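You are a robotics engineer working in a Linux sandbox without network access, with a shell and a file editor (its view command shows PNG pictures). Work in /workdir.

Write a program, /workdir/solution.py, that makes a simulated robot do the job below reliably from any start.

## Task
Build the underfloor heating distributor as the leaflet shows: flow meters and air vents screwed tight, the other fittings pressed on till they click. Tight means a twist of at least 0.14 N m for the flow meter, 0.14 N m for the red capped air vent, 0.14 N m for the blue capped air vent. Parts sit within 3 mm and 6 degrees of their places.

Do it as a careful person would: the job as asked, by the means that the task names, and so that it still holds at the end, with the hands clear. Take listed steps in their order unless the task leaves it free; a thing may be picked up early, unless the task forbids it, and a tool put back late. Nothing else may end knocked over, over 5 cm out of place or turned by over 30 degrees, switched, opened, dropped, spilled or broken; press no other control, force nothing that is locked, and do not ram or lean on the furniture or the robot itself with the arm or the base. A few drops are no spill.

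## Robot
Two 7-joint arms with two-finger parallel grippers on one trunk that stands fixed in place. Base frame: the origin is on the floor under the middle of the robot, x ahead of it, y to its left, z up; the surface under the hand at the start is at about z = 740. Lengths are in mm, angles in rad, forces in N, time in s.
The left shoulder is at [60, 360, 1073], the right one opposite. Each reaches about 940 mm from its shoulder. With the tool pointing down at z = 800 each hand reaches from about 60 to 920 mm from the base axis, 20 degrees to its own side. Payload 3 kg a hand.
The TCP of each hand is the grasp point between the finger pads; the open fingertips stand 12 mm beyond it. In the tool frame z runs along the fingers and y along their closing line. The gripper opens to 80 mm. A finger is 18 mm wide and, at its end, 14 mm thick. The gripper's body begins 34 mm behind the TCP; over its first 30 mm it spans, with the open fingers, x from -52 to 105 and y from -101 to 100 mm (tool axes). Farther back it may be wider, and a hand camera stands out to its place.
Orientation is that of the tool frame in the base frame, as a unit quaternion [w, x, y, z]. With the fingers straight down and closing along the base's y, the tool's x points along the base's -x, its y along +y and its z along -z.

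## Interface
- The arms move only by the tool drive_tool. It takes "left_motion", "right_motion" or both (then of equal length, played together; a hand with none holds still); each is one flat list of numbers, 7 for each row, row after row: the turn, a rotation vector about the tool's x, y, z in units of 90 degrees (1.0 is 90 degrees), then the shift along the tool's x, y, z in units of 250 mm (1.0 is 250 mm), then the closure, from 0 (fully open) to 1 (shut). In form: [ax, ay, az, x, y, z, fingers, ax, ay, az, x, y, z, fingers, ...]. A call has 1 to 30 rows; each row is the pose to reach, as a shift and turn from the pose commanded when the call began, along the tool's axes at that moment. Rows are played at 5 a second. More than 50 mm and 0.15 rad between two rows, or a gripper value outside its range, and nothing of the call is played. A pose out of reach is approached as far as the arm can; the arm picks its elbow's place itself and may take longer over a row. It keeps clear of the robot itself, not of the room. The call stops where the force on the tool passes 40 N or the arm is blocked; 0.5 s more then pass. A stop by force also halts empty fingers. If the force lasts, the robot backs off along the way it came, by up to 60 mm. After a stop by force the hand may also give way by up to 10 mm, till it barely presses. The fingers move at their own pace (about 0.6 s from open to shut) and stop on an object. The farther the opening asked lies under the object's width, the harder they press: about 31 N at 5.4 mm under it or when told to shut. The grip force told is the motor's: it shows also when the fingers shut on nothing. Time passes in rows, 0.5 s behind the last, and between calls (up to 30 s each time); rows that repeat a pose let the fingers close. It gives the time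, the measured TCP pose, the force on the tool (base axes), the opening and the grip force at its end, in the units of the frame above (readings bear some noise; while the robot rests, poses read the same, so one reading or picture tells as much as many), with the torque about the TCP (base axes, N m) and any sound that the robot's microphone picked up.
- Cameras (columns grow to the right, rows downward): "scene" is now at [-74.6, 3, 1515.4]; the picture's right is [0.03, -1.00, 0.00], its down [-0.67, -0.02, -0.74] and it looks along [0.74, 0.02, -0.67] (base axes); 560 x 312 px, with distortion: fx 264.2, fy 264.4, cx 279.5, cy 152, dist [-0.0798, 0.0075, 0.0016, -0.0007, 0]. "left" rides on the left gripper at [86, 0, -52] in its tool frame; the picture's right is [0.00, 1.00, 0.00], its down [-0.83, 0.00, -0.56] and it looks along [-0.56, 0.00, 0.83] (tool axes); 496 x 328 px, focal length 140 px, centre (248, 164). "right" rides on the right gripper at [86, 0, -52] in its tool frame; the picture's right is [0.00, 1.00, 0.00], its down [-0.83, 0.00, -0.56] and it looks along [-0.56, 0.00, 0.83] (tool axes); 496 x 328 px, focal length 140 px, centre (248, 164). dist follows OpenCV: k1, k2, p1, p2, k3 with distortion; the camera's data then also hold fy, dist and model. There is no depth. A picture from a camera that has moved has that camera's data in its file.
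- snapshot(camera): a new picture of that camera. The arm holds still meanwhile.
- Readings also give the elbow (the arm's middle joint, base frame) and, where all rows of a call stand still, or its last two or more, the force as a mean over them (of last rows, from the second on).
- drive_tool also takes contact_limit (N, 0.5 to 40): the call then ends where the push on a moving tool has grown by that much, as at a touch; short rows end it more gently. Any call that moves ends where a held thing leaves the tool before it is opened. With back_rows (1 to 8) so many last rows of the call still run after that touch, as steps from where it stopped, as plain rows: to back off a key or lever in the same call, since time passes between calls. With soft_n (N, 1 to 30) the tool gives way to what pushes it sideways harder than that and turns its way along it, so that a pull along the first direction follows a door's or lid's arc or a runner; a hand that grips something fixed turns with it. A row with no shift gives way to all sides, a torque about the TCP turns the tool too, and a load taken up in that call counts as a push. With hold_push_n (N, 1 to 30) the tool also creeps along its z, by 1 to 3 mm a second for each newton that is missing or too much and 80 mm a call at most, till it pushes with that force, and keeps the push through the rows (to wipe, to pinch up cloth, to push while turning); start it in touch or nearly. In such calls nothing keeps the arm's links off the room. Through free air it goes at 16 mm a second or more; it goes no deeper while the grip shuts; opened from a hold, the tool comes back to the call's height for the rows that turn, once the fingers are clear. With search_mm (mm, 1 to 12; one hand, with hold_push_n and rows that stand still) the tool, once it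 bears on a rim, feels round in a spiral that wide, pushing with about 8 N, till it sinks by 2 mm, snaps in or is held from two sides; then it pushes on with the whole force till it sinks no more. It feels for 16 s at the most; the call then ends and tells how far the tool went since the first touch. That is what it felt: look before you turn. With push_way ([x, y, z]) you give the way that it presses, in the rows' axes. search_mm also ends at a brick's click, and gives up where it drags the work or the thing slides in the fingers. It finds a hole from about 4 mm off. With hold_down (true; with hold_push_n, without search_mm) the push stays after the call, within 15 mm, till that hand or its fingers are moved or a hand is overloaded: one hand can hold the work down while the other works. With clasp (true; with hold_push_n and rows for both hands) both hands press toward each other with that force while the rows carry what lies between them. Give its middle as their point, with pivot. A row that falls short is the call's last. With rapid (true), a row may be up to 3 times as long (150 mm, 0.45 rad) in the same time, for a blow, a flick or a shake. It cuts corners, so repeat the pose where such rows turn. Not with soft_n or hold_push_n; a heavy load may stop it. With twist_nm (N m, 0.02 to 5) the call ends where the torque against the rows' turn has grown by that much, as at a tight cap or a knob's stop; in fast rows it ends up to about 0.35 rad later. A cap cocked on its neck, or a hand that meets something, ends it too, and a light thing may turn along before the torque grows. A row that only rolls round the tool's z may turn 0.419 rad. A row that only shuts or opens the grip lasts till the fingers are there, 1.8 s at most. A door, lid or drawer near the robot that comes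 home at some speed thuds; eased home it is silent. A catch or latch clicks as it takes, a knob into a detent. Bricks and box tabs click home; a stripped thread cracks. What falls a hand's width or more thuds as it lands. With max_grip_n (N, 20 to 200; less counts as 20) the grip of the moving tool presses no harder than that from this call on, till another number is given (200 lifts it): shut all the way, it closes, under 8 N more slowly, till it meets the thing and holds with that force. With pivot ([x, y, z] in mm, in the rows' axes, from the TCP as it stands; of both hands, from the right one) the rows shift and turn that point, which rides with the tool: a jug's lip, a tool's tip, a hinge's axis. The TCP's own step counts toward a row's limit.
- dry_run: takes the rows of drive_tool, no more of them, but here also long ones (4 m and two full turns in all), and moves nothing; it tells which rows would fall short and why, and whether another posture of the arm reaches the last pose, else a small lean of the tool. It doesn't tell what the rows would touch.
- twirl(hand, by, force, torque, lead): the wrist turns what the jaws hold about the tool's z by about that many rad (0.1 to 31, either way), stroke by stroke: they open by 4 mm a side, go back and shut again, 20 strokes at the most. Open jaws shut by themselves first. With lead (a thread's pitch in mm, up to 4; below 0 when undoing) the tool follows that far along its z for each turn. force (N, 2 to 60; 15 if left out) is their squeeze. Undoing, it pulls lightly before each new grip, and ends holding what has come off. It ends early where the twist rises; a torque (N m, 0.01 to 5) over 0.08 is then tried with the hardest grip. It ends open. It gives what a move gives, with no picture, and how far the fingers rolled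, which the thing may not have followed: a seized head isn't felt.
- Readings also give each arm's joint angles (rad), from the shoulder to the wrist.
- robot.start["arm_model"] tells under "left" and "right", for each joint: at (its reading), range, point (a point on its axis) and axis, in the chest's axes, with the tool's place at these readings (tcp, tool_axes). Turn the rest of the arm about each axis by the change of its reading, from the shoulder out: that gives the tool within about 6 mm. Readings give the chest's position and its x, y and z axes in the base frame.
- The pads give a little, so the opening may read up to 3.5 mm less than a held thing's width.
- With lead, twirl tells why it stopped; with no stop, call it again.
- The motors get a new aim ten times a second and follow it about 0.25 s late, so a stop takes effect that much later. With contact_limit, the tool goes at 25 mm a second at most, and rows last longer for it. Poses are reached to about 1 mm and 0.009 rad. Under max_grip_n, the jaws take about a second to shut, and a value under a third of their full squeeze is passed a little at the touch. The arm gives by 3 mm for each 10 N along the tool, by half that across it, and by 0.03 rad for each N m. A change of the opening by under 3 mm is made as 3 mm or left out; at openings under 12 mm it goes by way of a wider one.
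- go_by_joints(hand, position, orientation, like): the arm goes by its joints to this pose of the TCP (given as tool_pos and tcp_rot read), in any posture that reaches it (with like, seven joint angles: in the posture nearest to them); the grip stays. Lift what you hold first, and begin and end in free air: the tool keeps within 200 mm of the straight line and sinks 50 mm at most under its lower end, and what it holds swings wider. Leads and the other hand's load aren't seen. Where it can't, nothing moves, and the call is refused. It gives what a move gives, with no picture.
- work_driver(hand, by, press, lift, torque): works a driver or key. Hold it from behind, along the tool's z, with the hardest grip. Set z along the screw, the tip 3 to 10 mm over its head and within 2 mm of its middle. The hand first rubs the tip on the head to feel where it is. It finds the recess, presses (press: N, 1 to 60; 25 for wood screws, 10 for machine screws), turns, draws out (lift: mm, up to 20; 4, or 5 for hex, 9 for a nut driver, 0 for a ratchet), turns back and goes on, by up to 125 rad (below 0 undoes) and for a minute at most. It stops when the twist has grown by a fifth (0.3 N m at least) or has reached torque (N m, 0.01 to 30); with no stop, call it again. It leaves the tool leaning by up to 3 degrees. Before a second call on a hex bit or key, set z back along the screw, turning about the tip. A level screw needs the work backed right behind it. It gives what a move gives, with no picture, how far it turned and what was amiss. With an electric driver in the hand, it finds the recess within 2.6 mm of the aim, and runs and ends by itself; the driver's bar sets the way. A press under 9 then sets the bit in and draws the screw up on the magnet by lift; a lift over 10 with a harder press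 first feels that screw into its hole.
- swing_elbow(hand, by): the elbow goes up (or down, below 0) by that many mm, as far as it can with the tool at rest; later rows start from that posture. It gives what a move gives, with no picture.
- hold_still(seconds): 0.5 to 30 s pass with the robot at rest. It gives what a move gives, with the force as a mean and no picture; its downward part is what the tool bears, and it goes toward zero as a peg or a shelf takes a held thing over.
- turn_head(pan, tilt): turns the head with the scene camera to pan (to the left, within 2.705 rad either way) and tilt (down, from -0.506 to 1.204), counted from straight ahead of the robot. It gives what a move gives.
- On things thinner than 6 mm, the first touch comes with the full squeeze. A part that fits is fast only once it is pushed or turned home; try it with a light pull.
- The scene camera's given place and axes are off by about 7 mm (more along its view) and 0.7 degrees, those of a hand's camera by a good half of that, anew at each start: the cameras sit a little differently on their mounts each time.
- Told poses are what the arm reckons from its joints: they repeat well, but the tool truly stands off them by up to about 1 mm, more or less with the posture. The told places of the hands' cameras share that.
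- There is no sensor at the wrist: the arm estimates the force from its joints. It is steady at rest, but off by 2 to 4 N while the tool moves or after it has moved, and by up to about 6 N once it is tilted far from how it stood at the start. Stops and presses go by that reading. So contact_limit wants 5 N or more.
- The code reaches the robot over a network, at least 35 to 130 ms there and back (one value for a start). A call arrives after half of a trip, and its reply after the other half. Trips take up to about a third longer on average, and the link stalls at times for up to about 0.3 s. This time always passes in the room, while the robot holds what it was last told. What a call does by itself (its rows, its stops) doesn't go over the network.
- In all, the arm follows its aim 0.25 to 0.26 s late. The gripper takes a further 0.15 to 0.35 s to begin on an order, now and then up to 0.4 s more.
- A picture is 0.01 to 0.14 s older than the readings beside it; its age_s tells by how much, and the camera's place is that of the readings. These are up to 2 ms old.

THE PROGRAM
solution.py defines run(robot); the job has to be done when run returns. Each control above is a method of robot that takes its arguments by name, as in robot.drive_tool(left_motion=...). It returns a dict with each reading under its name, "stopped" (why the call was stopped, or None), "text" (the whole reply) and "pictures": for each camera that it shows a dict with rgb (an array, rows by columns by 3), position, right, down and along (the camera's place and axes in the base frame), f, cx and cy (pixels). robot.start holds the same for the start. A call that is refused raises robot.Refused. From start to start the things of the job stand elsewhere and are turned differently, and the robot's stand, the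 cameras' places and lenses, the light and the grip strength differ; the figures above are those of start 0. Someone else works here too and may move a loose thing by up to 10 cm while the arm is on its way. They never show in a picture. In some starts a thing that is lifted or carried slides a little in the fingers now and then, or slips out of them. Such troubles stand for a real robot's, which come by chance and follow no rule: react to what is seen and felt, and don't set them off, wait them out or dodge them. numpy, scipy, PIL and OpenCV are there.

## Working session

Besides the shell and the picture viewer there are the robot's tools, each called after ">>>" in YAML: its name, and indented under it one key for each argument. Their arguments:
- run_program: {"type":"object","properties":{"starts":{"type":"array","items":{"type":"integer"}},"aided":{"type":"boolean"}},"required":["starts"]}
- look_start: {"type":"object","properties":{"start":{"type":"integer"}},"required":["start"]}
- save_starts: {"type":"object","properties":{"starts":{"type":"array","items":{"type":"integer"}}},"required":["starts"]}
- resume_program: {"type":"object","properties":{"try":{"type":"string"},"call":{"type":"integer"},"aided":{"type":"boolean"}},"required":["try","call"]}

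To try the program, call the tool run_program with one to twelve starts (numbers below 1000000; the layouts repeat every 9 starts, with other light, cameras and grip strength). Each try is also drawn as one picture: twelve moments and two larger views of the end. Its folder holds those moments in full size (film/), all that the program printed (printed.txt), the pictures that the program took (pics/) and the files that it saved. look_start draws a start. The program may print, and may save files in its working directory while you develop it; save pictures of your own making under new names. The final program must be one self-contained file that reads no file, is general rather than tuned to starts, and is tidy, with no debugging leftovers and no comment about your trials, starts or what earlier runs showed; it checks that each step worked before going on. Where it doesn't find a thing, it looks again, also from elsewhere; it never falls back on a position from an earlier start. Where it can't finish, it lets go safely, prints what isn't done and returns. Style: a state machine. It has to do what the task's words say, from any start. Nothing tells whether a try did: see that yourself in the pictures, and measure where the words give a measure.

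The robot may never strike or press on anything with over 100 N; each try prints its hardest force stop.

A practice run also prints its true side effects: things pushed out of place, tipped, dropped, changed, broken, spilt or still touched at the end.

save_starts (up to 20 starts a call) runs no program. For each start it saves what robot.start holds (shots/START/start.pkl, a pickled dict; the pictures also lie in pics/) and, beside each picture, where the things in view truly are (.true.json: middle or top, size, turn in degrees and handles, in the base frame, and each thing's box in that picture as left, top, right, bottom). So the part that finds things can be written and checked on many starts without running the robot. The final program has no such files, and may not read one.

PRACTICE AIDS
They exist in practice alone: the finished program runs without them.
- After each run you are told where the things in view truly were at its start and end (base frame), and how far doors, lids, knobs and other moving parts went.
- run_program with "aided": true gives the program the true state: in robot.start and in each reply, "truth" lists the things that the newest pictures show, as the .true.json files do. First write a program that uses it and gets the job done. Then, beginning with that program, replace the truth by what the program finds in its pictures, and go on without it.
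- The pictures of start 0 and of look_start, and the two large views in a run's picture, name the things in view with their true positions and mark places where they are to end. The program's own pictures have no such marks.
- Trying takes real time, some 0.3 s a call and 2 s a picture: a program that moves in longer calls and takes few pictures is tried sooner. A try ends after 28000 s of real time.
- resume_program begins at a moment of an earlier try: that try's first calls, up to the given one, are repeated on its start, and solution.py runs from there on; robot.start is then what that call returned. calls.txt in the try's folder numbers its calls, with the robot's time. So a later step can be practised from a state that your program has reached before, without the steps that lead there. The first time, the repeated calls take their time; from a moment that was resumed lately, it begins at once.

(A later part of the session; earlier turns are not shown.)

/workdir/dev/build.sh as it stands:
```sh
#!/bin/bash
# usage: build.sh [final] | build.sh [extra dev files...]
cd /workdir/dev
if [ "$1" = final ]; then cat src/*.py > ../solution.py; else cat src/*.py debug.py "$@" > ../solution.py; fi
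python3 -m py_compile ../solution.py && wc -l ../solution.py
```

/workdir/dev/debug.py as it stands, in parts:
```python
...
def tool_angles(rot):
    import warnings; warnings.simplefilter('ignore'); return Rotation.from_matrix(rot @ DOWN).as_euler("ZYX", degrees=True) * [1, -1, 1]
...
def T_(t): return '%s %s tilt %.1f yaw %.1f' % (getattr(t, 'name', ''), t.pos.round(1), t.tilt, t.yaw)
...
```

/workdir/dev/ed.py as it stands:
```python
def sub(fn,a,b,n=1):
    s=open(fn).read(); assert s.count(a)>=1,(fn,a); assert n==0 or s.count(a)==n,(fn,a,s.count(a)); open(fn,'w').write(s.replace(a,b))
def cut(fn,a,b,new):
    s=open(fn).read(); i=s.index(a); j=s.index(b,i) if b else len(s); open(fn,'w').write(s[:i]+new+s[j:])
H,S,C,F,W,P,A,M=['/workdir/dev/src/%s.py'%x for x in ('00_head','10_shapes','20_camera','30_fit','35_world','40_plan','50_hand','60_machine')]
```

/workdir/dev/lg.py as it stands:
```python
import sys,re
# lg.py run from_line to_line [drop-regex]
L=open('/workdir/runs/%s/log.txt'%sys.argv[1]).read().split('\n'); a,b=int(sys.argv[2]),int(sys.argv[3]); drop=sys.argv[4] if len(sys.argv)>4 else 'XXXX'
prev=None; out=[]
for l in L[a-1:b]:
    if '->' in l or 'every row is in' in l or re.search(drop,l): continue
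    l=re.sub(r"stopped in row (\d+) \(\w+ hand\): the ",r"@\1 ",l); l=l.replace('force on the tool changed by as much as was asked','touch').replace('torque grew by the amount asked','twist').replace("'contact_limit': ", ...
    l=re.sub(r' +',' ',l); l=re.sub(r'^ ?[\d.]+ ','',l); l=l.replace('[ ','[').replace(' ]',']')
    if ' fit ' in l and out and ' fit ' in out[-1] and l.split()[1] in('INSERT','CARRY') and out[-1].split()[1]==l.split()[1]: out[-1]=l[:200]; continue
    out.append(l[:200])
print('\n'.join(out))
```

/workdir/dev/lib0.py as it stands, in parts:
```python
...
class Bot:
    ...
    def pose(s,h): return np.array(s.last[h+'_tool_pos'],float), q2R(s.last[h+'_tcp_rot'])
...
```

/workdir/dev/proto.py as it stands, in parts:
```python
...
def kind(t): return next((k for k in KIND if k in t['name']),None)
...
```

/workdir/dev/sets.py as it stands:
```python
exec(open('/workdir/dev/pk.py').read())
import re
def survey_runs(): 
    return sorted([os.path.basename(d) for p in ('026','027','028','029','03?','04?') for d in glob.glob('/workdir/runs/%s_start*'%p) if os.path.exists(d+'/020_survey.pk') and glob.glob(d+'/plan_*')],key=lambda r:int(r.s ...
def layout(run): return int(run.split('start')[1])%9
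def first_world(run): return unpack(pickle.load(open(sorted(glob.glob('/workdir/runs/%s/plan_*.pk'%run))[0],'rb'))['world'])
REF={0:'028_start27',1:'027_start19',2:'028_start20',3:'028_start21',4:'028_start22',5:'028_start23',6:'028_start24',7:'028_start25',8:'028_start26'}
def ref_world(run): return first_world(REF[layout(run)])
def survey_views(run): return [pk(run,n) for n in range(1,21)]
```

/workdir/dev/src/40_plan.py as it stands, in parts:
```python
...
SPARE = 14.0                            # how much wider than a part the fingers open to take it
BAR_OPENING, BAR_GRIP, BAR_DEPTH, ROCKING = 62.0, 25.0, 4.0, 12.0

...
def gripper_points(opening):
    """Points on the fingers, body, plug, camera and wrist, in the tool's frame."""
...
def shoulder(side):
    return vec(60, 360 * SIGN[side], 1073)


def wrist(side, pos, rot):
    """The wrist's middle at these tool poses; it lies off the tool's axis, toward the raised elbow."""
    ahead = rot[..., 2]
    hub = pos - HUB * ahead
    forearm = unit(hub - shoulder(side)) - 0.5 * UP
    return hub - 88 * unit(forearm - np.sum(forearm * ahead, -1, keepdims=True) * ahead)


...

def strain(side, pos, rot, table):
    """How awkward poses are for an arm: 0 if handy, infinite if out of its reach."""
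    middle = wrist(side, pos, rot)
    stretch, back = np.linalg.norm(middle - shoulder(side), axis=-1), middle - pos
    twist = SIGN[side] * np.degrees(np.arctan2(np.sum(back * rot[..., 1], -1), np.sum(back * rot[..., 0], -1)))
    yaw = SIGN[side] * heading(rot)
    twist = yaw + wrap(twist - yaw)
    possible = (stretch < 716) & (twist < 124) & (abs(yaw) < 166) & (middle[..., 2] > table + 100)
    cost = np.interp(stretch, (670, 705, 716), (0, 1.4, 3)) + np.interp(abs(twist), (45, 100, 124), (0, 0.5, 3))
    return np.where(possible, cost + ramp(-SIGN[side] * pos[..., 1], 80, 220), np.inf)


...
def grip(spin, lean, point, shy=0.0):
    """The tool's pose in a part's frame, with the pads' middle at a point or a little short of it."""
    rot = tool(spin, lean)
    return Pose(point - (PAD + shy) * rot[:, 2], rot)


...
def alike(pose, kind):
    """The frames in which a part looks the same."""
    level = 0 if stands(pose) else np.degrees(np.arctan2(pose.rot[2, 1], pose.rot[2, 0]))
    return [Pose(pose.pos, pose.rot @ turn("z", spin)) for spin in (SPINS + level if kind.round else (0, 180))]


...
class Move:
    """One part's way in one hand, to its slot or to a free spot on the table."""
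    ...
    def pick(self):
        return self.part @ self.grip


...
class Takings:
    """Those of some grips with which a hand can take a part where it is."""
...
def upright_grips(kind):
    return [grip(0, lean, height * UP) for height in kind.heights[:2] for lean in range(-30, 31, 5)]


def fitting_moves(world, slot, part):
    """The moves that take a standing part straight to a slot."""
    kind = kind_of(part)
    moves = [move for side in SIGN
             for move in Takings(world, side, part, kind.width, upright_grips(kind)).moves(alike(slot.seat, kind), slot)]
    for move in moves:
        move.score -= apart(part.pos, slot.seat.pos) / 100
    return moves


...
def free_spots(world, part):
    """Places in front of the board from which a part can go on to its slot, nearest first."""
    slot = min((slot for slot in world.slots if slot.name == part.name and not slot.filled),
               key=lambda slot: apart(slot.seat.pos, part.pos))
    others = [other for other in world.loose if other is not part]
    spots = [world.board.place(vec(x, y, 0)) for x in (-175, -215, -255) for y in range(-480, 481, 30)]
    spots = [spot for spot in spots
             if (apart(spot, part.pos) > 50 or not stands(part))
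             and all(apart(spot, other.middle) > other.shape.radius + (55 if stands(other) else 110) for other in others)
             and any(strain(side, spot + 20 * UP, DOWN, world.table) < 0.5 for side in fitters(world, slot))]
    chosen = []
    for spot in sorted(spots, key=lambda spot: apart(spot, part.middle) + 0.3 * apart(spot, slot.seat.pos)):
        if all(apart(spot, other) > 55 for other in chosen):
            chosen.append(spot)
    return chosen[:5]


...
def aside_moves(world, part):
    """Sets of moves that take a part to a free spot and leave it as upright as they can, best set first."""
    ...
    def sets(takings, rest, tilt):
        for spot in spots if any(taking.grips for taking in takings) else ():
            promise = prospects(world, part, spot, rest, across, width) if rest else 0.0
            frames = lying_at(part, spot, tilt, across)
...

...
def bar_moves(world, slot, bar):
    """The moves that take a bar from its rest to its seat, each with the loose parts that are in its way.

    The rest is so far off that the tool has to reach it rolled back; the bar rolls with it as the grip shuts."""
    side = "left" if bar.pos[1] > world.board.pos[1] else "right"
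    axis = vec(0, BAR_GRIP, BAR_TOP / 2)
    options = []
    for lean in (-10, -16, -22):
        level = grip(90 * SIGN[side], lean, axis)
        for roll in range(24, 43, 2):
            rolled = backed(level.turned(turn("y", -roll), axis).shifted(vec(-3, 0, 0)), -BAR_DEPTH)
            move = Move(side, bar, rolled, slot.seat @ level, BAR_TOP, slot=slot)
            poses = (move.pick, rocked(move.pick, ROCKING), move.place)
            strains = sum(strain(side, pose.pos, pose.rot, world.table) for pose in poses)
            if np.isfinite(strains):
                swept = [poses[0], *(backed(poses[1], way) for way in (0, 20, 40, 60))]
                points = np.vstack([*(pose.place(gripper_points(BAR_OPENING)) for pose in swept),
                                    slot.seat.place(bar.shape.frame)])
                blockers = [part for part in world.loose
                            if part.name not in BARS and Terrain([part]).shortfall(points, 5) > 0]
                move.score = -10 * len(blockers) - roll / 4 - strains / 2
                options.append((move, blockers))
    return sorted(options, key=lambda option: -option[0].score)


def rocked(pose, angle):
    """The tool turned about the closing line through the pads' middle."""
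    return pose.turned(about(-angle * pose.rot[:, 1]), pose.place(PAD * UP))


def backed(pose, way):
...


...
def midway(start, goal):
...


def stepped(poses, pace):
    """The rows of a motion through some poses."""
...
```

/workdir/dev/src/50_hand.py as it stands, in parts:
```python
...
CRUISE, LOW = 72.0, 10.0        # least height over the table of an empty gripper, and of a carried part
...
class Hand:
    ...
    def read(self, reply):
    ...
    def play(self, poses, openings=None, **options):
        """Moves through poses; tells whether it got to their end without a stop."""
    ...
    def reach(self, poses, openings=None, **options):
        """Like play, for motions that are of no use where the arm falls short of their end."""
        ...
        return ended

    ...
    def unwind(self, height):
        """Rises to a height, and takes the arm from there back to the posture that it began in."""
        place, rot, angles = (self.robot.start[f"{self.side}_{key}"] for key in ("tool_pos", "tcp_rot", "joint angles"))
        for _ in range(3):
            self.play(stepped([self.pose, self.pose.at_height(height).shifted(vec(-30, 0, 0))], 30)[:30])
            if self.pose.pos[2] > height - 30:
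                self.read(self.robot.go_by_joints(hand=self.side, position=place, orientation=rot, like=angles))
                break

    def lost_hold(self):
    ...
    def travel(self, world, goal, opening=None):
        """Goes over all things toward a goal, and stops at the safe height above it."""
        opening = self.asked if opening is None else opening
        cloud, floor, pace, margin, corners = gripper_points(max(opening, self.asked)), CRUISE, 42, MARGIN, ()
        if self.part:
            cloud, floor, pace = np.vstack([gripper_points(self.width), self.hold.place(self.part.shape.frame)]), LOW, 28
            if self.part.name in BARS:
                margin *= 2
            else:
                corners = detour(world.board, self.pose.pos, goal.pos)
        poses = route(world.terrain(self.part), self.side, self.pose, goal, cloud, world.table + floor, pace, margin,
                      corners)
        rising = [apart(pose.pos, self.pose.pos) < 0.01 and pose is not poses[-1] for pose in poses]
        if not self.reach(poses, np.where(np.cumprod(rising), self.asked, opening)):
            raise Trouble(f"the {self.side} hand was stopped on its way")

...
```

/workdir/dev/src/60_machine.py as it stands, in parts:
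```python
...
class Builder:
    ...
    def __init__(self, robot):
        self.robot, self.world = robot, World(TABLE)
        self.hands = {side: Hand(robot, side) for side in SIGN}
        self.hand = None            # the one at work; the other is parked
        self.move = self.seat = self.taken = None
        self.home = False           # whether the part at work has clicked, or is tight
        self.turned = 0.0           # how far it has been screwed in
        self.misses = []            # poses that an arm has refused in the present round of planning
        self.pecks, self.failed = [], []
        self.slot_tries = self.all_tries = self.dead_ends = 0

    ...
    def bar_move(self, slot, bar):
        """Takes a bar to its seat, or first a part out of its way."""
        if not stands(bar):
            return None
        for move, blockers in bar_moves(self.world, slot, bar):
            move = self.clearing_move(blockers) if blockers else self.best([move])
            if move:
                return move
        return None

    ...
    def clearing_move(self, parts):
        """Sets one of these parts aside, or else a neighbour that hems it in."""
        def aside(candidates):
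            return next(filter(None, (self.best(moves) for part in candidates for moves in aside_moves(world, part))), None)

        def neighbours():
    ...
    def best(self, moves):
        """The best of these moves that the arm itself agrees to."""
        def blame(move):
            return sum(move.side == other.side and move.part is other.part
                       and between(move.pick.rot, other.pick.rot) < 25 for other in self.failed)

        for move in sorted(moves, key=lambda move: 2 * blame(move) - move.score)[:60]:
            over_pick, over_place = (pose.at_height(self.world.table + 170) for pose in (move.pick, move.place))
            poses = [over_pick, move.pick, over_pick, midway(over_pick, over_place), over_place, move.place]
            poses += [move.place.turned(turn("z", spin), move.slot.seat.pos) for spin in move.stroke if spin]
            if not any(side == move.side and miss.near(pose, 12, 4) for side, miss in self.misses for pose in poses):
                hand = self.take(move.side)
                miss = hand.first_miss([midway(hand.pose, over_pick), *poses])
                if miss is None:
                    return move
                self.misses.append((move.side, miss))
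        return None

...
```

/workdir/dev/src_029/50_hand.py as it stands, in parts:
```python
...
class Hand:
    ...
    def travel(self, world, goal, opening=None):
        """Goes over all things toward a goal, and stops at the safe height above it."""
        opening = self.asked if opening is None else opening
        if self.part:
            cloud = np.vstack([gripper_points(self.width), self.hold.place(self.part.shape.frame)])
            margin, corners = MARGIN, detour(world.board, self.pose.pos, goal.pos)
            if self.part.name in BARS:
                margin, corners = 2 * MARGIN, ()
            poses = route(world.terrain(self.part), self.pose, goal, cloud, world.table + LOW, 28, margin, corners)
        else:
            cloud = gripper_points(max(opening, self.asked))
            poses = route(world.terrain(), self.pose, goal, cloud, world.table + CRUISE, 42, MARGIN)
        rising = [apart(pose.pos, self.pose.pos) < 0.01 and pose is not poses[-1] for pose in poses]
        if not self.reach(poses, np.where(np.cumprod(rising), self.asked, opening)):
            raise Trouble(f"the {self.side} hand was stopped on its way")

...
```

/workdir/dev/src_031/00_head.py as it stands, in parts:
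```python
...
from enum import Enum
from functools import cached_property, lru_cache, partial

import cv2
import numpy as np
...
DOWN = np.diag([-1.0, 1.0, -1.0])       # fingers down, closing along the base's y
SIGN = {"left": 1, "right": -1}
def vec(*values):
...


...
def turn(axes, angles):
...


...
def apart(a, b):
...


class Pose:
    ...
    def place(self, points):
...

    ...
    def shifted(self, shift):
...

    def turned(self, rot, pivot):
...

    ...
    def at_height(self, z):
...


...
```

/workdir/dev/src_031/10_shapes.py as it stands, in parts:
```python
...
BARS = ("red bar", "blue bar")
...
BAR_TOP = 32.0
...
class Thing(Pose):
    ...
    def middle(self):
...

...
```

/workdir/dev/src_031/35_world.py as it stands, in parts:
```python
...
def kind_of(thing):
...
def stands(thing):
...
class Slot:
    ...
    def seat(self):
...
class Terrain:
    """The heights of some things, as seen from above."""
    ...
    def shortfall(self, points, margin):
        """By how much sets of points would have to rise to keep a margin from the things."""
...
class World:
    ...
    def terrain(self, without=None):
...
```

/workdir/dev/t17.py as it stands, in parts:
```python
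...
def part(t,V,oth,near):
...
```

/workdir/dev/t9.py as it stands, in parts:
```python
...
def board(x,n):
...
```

```bash
cd /workdir/dev; cat > t46.py <<'E'
__name__='x'; exec(open('t34.py').read())
for lay in range(9):
  w=first_world(REF[lay])
  for slot in w.slots[:2]:
    bar=[t for t in w.loose if t.name==slot.name][0]; side = "left" if bar.pos[1] > w.board.pos[1] else "right"; axis = vec(0, BAR_GRIP, BAR_TOP / 2)
    opts=bar_moves(w,slot,bar); print(lay,T_(bar),'board y %.0f'%w.board.pos[1],len(opts),[tool_angles(m.pick.rot).round() for m,b in opts[:1]])
    if lay==3:
      for lean in (-4,-10,-16,-22,-28):
        level = grip(90 * SIGN[side], lean, axis); row=[]
        for roll in range(30, 47, 4):
            rolled = backed(level.turned(turn("y", -roll), axis).shifted(vec(-3, 0, 0)), -BAR_DEPTH); p=bar@rolled
            row.append([int(np.linalg.norm(wrist(side,q.pos,q.rot)-shoulder(side))) for q in (p,rocked(p,ROCKING),slot.seat@level)])
        print(lean,row)
E
python3 t46.py; grep -n "MOVE.*bar" ../runs/030_start30/log.txt ../runs/028_start21/log.txt ../runs/027_start12/log.txt| cut -c1-220; n=$(grep -n "MOVE.*blue bar" ../runs/030_start30/log.txt | head -1| cut -d: -f1); python3 lg.py 030_start30 $((n-6)) $((n+30)) fit
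```

```text
0 blue bar [ 929.9 -289.7  765.7] tilt 0.0 yaw -0.2 board y -24 20 [array([-82., -14.,  31.])]
0 red bar [931.4 235.5 765.7] tilt 0.0 yaw -0.1 board y -24 5 [array([ 77., -18., -36.])]
1 blue bar [ 930.  -291.4  765.7] tilt 0.0 yaw -0.1 board y -27 21 [array([-82., -14.,  31.])]
1 red bar [928.7 233.6 765.7] tilt 0.0 yaw -0.2 board y -27 6 [array([ 78., -19., -34.])]
2 blue bar [ 929.5 -289.5  765.8] tilt 0.0 yaw -0.1 board y -25 21 [array([-82., -14.,  29.])]
2 red bar [929.7 234.1 765.8] tilt 0.0 yaw -0.1 board y -25 6 [array([ 78., -19., -34.])]
3 blue bar [ 929.1 -190.3  765.7] tilt 0.0 yaw 0.0 board y 75 0 []
-4 [[725, 735, 702], [719, 729, 702], [715, 726, 702], [713, 724, 702], [715, 723, 702]]
-10 [[723, 729, 691], [718, 724, 691], [714, 720, 691], [711, 719, 691], [710, 720, 691]]
-16 [[724, 725, 682], [720, 719, 682], [717, 715, 682], [716, 713, 682], [719, 715, 682]]
-22 [[727, 723, 674], [723, 718, 674], [721, 714, 674], [721, 711, 674], [724, 710, 674]]
-28 [[731, 724, 668], [727, 720, 668], [725, 717, 668], [724, 716, 668], [725, 719, 668]]
3 red bar [928.3 334.9 765.7] tilt 0.0 yaw -0.2 board y 75 23 [array([ 85.,  -9., -28.])]
-4 [[704, 705, 697], [698, 700, 697], [694, 696, 697], [692, 695, 697], [692, 697, 697]]
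-10 [[706, 703, 691], [701, 697, 691], [698, 693, 691], [697, 690, 691], [699, 689, 691]]
-16 [[711, 704, 687], [706, 698, 687], [703, 694, 687], [701, 692, 687], [702, 692, 687]]
-22 [[716, 706, 683], [711, 701, 683], [708, 698, 683], [705, 697, 683], [704, 699, 683]]
-28 [[723, 711, 681], [717, 706, 681], [713, 702, 681], [710, 701, 681], [708, 701, 681]]
4 blue bar [ 928.5 -292.   765.8] tilt 0.0 yaw -0.2 board y -26 22 [array([-83., -14.,  29.])]
4 red bar [930.2 235.3 765.8] tilt 0.0 yaw -0.1 board y -26 6 [array([ 78., -19., -34.])]
5 blue bar [ 930.4 -289.7  766. ] tilt 0.0 yaw -0.1 board y -25 20 [array([-82., -14.,  31.])]
5 red bar [931.1 232.5 766. ] tilt 0.0 yaw -0.2 board y -25 5 [array([ 77., -18., -36.])]
6 blue bar [ 929.3 -290.8  766.3] tilt 0.0 yaw -0.1 board y -26 22 [array([-82., -14.,  29.])]
6 red bar [929.4 233.6 766.3] tilt 0.0 yaw -0.3 board y -26 6 [array([ 78., -19., -34.])]
7 blue bar [ 930.6 -289.8  765.7] tilt 0.0 yaw -0.1 board y -25 20 [array([-82., -14.,  31.])]
7 red bar [929.8 234.9 765.7] tilt 0.0 yaw -0.1 board y -25 6 [array([ 78., -19., -34.])]
8 blue bar [ 931.8 -289.6  765.5] tilt 0.0 yaw -0.0 board y -24 19 [array([-82., -14.,  31.])]
8 red bar [928.7 235.6 765.5] tilt 0.0 yaw -0.4 board y -24 6 [array([ 77., -19., -34.])]
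../runs/030_start30/log.txt:131:  186.6 c89 PLAN     MOVE right blue bar [ 930.  -189.8  765.6] tilt 0.0 yaw -0.3 pick [ 925.  -165.7  784.3][-80.2 -12.5  39.1] place [710.   99.4 799. ][-90. -16.   0.] slot score -14.6 
../runs/030_start30/log.txt:173:  232.5 c110 PLAN     MOVE left red bar [930.1 334.8 765.6] tilt 0.0 yaw 0.2 pick [925.4 360.4 784.7][ 85.5  -8.8 -28.4] place [806.  100.9 827.1][ 90. -10.   0.] slot score -9.9 joints [0
../runs/028_start21/log.txt:131:  164.2 c89 PLAN     MOVE right blue bar [ 929.6 -189.8  765.7] tilt 0.0 yaw 0.1 pick [ 924.7 -166.1  784.4][-76.5 -17.6  38.1] place [709.   98.5 799. ][-90. -22.  -0.] slot score -13.5 j
../runs/028_start21/log.txt:177:  212.0 c112 PLAN     MOVE left red bar [927.9 334.5 765.7] tilt 0.0 yaw 0.4 pick [923.2 360.4 784.8][ 83.2 -14.3 -26.9] place [805.  100.8 827.1][ 90. -16.   0.] slot score -9.8 joints [0
c86 LAY drive r 2 [581.3 -44.8 776.] [29.6 15.1 0.1] o 53.4 F [0.7, 1.4, -1.2] Tz 0.1 
c87 LAY drive r 5 [581.6 -45. 823.6] [29.6 15.1 0.1] o 53.4 F [-0.4, 0.4, -1.8] Tz -0.09 
c88 LAY look 32 valve actuator [583.0, -44.0] z740.0 tilt 0 yaw -100.0
c89 PLAN MOVE right blue bar [930. -189.8 765.6] tilt 0.0 yaw -0.3 pick [925. -165.7 784.3][-80.2 -12.5 39.1] place [710. 99.4 799.][-90. -16. 0.] slot score -14.6 joints [0.703, 0.518, -0.134, 2.166,
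c90 AIM drive r 22 [665.3 99.4 824.3] [-90.1 -15.8 -0.1] o 60.5 F [0.9, 1.0, 1.9] Tz -0.07 
c91 AIM look 33 blue banded ma [930.0, -167.0] z748.0 tilt 0 yaw -90.0
c92 AIM drive r 5 [709.8 100. 825.7] [-89.9 -16. 0.1] o 60.5 F [0.8, 0.1, 0.1] Tz 0.15 
c93 AIM look 34 blue banded ma [930.0, -167.0] z748.0 tilt 0 yaw -90.0
c94 PICK drive r 13 [881.5 -169.4 850.1] [-87.9 -3.2 37.9] o 60.5 F [0.5, -0.1, -3.2] Tz 0.03 
c95 PICK look 35 blue banded ma [930.0, -167.0] z748.0 tilt 0 yaw -90.0
c96 PICK drive r 9 {cl8.0} [923.9 -165.6 785.] [-87. -3.1 38.3] o 60.5 F [0.4, 0.9, -3.8] Tz 0.16 
c97 PICK look 36 blue banded ma [930.0, -167.0] z748.0 tilt 0 yaw -90.0
c98 PICK drive r 2 {g200} [924.7 -165.8 786.5] [-87.1 -3.2 38.3] o 44.5 F [-0.3, 1.3, -1.8] Tz 0.11 
c99 PICK drive r 6 [925. -166.2 787.] [-80. -12.1 38.8] o 43.9 F [-2.5, 1.3, 1.8] Tz 0.22 
c100 PICK drive r 6 [924.9 -165.6 789.2] [-80. -12.5 39.1] o 42.0 F [-3.2, -0.6, 3.0] Tz 0.23 
c101 PICK drive r 6 [924.9 -167. 787.4] [-83.9 -9. 38.7] o 32.0 F [1.3, 0.0, -3.3] Tz 0.23 ['@4 held thing left the tool']
c102 PICK drive r 1 [921.9 -166.8 788.6] [-80. -11.9 39.] o 32.0 F [1.7, 0.4, -6.0] Tz 0.39 
c102 PICK hold [-28.4 0. 11.] planned [-28. -7.5 10.5]
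c103 CARRY drive r 19 [710.2 98.6 886.4] [-90.2 -16.5 0.1] o 32.0 F [1.0, 0.6, -5.1] Tz 0.02 
c104 CARRY look 37 blue banded ma [710.0, 99.0] z847.0 tilt 2 yaw -90.0
```

```bash
cd /workdir/dev; python3 - <<'E'
from ed import *
cut(P,"    options = []\n    for lean in (-10, -16, -22):","def rocked(",'''    options = []
    for depth, lean, roll in product(BAR_DEPTHS, (-10, -16, -22), range(24, 43, 2)):
        level = grip(90 * SIGN[side], lean, axis)
        rolled = backed(level.turned(turn("y", -roll), axis).shifted(vec(-3, 0, 0)), -depth)
        move = Move(side, bar, rolled, slot.seat @ level, BAR_TOP, slot=slot)
        first = rocked(move.pick, ROCKING)
        strains = sum(strain(side, pose.pos, pose.rot, world.table, 8) for pose in (first, move.pick, move.place))
        if np.isfinite(strains):
            swept = [move.pick, *(backed(first, way) for way in (0, 20, 40, 60))]
            points = np.vstack([*(pose.place(gripper_points(BAR_OPENING)) for pose in swept),
                                slot.seat.place(bar.shape.frame)])
            blockers = [part for part, terrain in parts if terrain.shortfall(points, 5) > 0]
            move.score = 2 * depth - 10 * len(blockers) - roll / 4 - strains / 2
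            options.append((move, blockers))
    return sorted(options, key=lambda option: -option[0].score)


''')
sub(P,"""    axis = vec(0, BAR_GRIP, BAR_TOP / 2)
    options = []
""","""    parts = [(part, Terrain([part])) for part in world.loose if part.name not in BARS]
    axis, options = vec(0, BAR_GRIP, BAR_TOP / 2), []
""")
sub(P,"BAR_OPENING, BAR_GRIP, BAR_DEPTH, ROCKING = 62.0, 25.0, 4.0, 12.0","BAR_OPENING, BAR_GRIP, BAR_DEPTHS, ROCKING = 62.0, 25.0, (4, 2, 0), 12.0")
sub(P,'''def strain(side, pos, rot, table):
    """How awkward poses are for an arm: 0 if handy, infinite if out of its reach."""''','''def strain(side, pos, rot, table, leeway=0):
    """How awkward poses are for an arm: 0 if handy, infinite if they are out of its reach by over a leeway."""''')
sub(P,"""    possible = (stretch < 716) & (twist < 124) & (abs(yaw) < 166) & (middle[..., 2] > table + 100)
    cost = np.interp(stretch, (670, 705, 716), (0, 1.4, 3)) + np.interp(abs(twist), (45, 100, 124), (0, 0.5, 3))
""","""    possible = (stretch < 716 + leeway) & (twist < 124) & (abs(yaw) < 166) & (middle[..., 2] > table + 100)
    cost = np.interp(stretch, (670, 705, 726), (0, 1.4, 4.5)) + np.interp(abs(twist), (45, 100, 124), (0, 0.5, 3))
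""")
sub(H,"from functools import cached_property, lru_cache, partial\n","from functools import cached_property, lru_cache, partial\nfrom itertools import product\n")
sub(M,"""            move = self.clearing_move(blockers) if blockers else self.best([move])
""","""            self.misses = []
            move = self.clearing_move(blockers) if blockers else self.best([move])
""")
sub(M,"""            poses = [over_pick, move.pick, over_pick, midway(over_pick, over_place), over_place, move.place]
""","""            picks = [rocked(move.pick, ROCKING), move.pick] if move.part.name in BARS else [move.pick]
            poses = [over_pick, *picks, over_pick, midway(over_pick, over_place), over_place, move.place]
""")
sub(A,"""        for _ in range(3):
            self.play(stepped([self.pose, self.pose.at_height(height).shifted(vec(-30, 0, 0))], 30)[:30])
            if self.pose.pos[2] > height - 30:
                self.read(self.robot.go_by_joints(hand=self.side, position=place, orientation=rot, like=angles))
                break
""","""        goal = self.pose.at_height(height).shifted(vec(-30, 0, 0))
        for _ in range(3):
            self.play(stepped([self.pose, goal], 30)[:30])
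            if self.pose.pos[2] > height - 30:
                self.read(self.robot.go_by_joints(hand=self.side, position=place, orientation=rot, like=angles))
                break
            goal = midway(goal, Pose(goal.pos, DOWN))
""")
E
grep -n "Terrain(\[part\])" src/*; python3 - <<'E'
exec(open('/workdir/dev/sets.py').read())
print(Terrain.SIZE.prod()*4/1e6)
E
time python3 t46.py | grep board
```

```text
src/40_plan.py:261:    parts = [(part, Terrain([part])) for part in world.loose if part.name not in BARS]
13.44
0 blue bar [ 929.9 -289.7  765.7] tilt 0.0 yaw -0.2 board y -24 84 [array([-80., -20.,  28.])]
0 red bar [931.4 235.5 765.7] tilt 0.0 yaw -0.1 board y -24 55 [array([ 79., -19., -30.])]
1 blue bar [ 930.  -291.4  765.7] tilt 0.0 yaw -0.1 board y -27 87 [array([-80., -20.,  28.])]
1 red bar [928.7 233.6 765.7] tilt 0.0 yaw -0.2 board y -27 58 [array([ 80., -20., -28.])]
2 blue bar [ 929.5 -289.5  765.8] tilt 0.0 yaw -0.1 board y -25 85 [array([-80., -20.,  28.])]
2 red bar [929.7 234.1 765.8] tilt 0.0 yaw -0.1 board y -25 57 [array([ 80., -20., -28.])]
3 blue bar [ 929.1 -190.3  765.7] tilt 0.0 yaw 0.0 board y 75 37 [array([-77., -18.,  36.])]Traceback (most recent call last):
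  File "/workdir/dev/t46.py", line 11, in <module>
    rolled = backed(level.turned(turn("y", -roll), axis).shifted(vec(-3, 0, 0)), -BAR_DEPTH); p=bar@rolled
                                                                                  ^^^^^^^^^
NameError: name 'BAR_DEPTH' is not defined. Did you mean: 'BAR_DEPTHS'?

real	0m1.883s
user	0m1.952s
sys	0m0.094s
```

```bash
cd /workdir/dev; python3 - <<'E'
from ed import *
sub(P,"""    cost = np.interp(stretch, (670, 705, 726), (0, 1.4, 4.5)) + np.interp(abs(twist), (45, 100, 124), (0, 0.5, 3))
""","""    cost = np.interp(stretch, (670, 705, 716, 724), (0, 1.4, 3, 12))
    cost += np.interp(abs(twist), (45, 100, 124), (0, 0.5, 3))
""")
E
sed -i 's/-BAR_DEPTH)/-4)/' t46.py; python3 t46.py | grep board; python3 t34.py; awk 'length>120{print FILENAME": "FNR": "length}' src/*; ./build.sh
```

```text
0 blue bar [ 929.9 -289.7  765.7] tilt 0.0 yaw -0.2 board y -24 84 [array([-82., -14.,  31.])]
0 red bar [931.4 235.5 765.7] tilt 0.0 yaw -0.1 board y -24 55 [array([ 77., -18., -36.])]
1 blue bar [ 930.  -291.4  765.7] tilt 0.0 yaw -0.1 board y -27 87 [array([-82., -14.,  31.])]
1 red bar [928.7 233.6 765.7] tilt 0.0 yaw -0.2 board y -27 58 [array([ 78., -19., -34.])]
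2 blue bar [ 929.5 -289.5  765.8] tilt 0.0 yaw -0.1 board y -25 85 [array([-82., -14.,  29.])]
2 red bar [929.7 234.1 765.8] tilt 0.0 yaw -0.1 board y -25 57 [array([ 78., -19., -34.])]
3 blue bar [ 929.1 -190.3  765.7] tilt 0.0 yaw 0.0 board y 75 37 [array([-80., -13.,  39.])]
3 red bar [928.3 334.9 765.7] tilt 0.0 yaw -0.2 board y 75 87 [array([ 85.,  -9., -28.])]
4 blue bar [ 928.5 -292.   765.8] tilt 0.0 yaw -0.2 board y -26 87 [array([-83., -14.,  29.])]
4 red bar [930.2 235.3 765.8] tilt 0.0 yaw -0.1 board y -26 57 [array([ 78., -19., -34.])]
5 blue bar [ 930.4 -289.7  766. ] tilt 0.0 yaw -0.1 board y -25 86 [array([-82., -14.,  31.])]
5 red bar [931.1 232.5 766. ] tilt 0.0 yaw -0.2 board y -25 55 [array([ 82., -14., -29.])]
6 blue bar [ 929.3 -290.8  766.3] tilt 0.0 yaw -0.1 board y -26 88 [array([-82., -14.,  29.])]
6 red bar [929.4 233.6 766.3] tilt 0.0 yaw -0.3 board y -26 57 [array([ 78., -19., -34.])]
7 blue bar [ 930.6 -289.8  765.7] tilt 0.0 yaw -0.1 board y -25 85 [array([-82., -14.,  31.])]
7 red bar [929.8 234.9 765.7] tilt 0.0 yaw -0.1 board y -25 57 [array([ 78., -19., -34.])]
8 blue bar [ 931.8 -289.6  765.5] tilt 0.0 yaw -0.0 board y -24 84 [array([-82., -14.,  31.])]
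8 red bar [928.7 235.6 765.5] tilt 0.0 yaw -0.4 board y -24 57 [array([ 82., -14., -27.])]
0 23 moves; aside ['0:blue vent', '1:red vent', '2:actuator', '4:flow meter', '20:red wheel'] 16s
1 22 moves; aside ['0:red vent', '1:actuator', '3:flow meter', '19:red wheel'] 14s
2 23 moves; aside ['0:actuator', '1:flow meter', '3:flow meter', '16:red vent', '20:red wheel'] 13s
3 24 moves; aside ['0:red vent', '1:flow meter', '2:actuator', '3:actuator', '9:clamp', '21:red wheel'] 16s
4 23 moves; aside ['0:blue vent', '1:red vent', '2:flow meter', '3:actuator', '20:red wheel'] 16s
5 22 moves; aside ['0:red vent', '1:actuator', '7:clamp', '19:red wheel'] 14s
6 22 moves; aside ['0:actuator', '1:actuator', '3:flow meter', '19:red wheel'] 14s
7 23 moves; aside ['0:actuator', '1:red vent', '2:actuator', '4:flow meter', '20:red wheel'] 15s
8 24 moves; aside ['0:actuator', '1:flow meter', '2:actuator', '4:flow meter', '17:red vent', '21:red wheel'] 15s
src/40_plan.py: 161: 121
src/40_plan.py: 182: 121
src/50_hand.py: 90: 121
src/60_machine.py: 200: 124
1957 ../solution.py
```

```bash
cd /workdir/dev; python3 - <<'E'
from ed import *
sub(P,"""    kind = kind_of(part)
    moves = [move for side in SIGN
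             for move in Takings(world, side, part, kind.width, upright_grips(kind)).moves(alike(slot.seat, kind), slot)]
""","""    kind = kind_of(part)
    takings = [Takings(world, side, part, kind.width, upright_grips(kind)) for side in SIGN]
    moves = [move for taking in takings for move in taking.moves(alike(slot.seat, kind), slot)]
""")
sub(P,"""    others = [other for other in world.loose if other is not part]
""","""    berths = [(other.middle, other.shape.radius + (55 if stands(other) else 110))
              for other in world.loose if other is not part]
""")
sub(P,"""             and all(apart(spot, other.middle) > other.shape.radius + (55 if stands(other) else 110) for other in others)
""","""             and all(apart(spot, middle) > berth for middle, berth in berths)
""")
sub(A,"""            cloud, floor, pace = np.vstack([gripper_points(self.width), self.hold.place(self.part.shape.frame)]), LOW, 28
""","""            cloud = np.vstack([gripper_points(self.width), self.hold.place(self.part.shape.frame)])
            floor, pace = LOW, 28
""")
sub(M,"""            return next(filter(None, (self.best(moves) for part in candidates for moves in aside_moves(world, part))), None)
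""","""            moves = (self.best(moves) for part in candidates for moves in aside_moves(world, part))
            return next(filter(None, moves), None)
""")
E
./build.sh
```

```text
1960 ../solution.py
```

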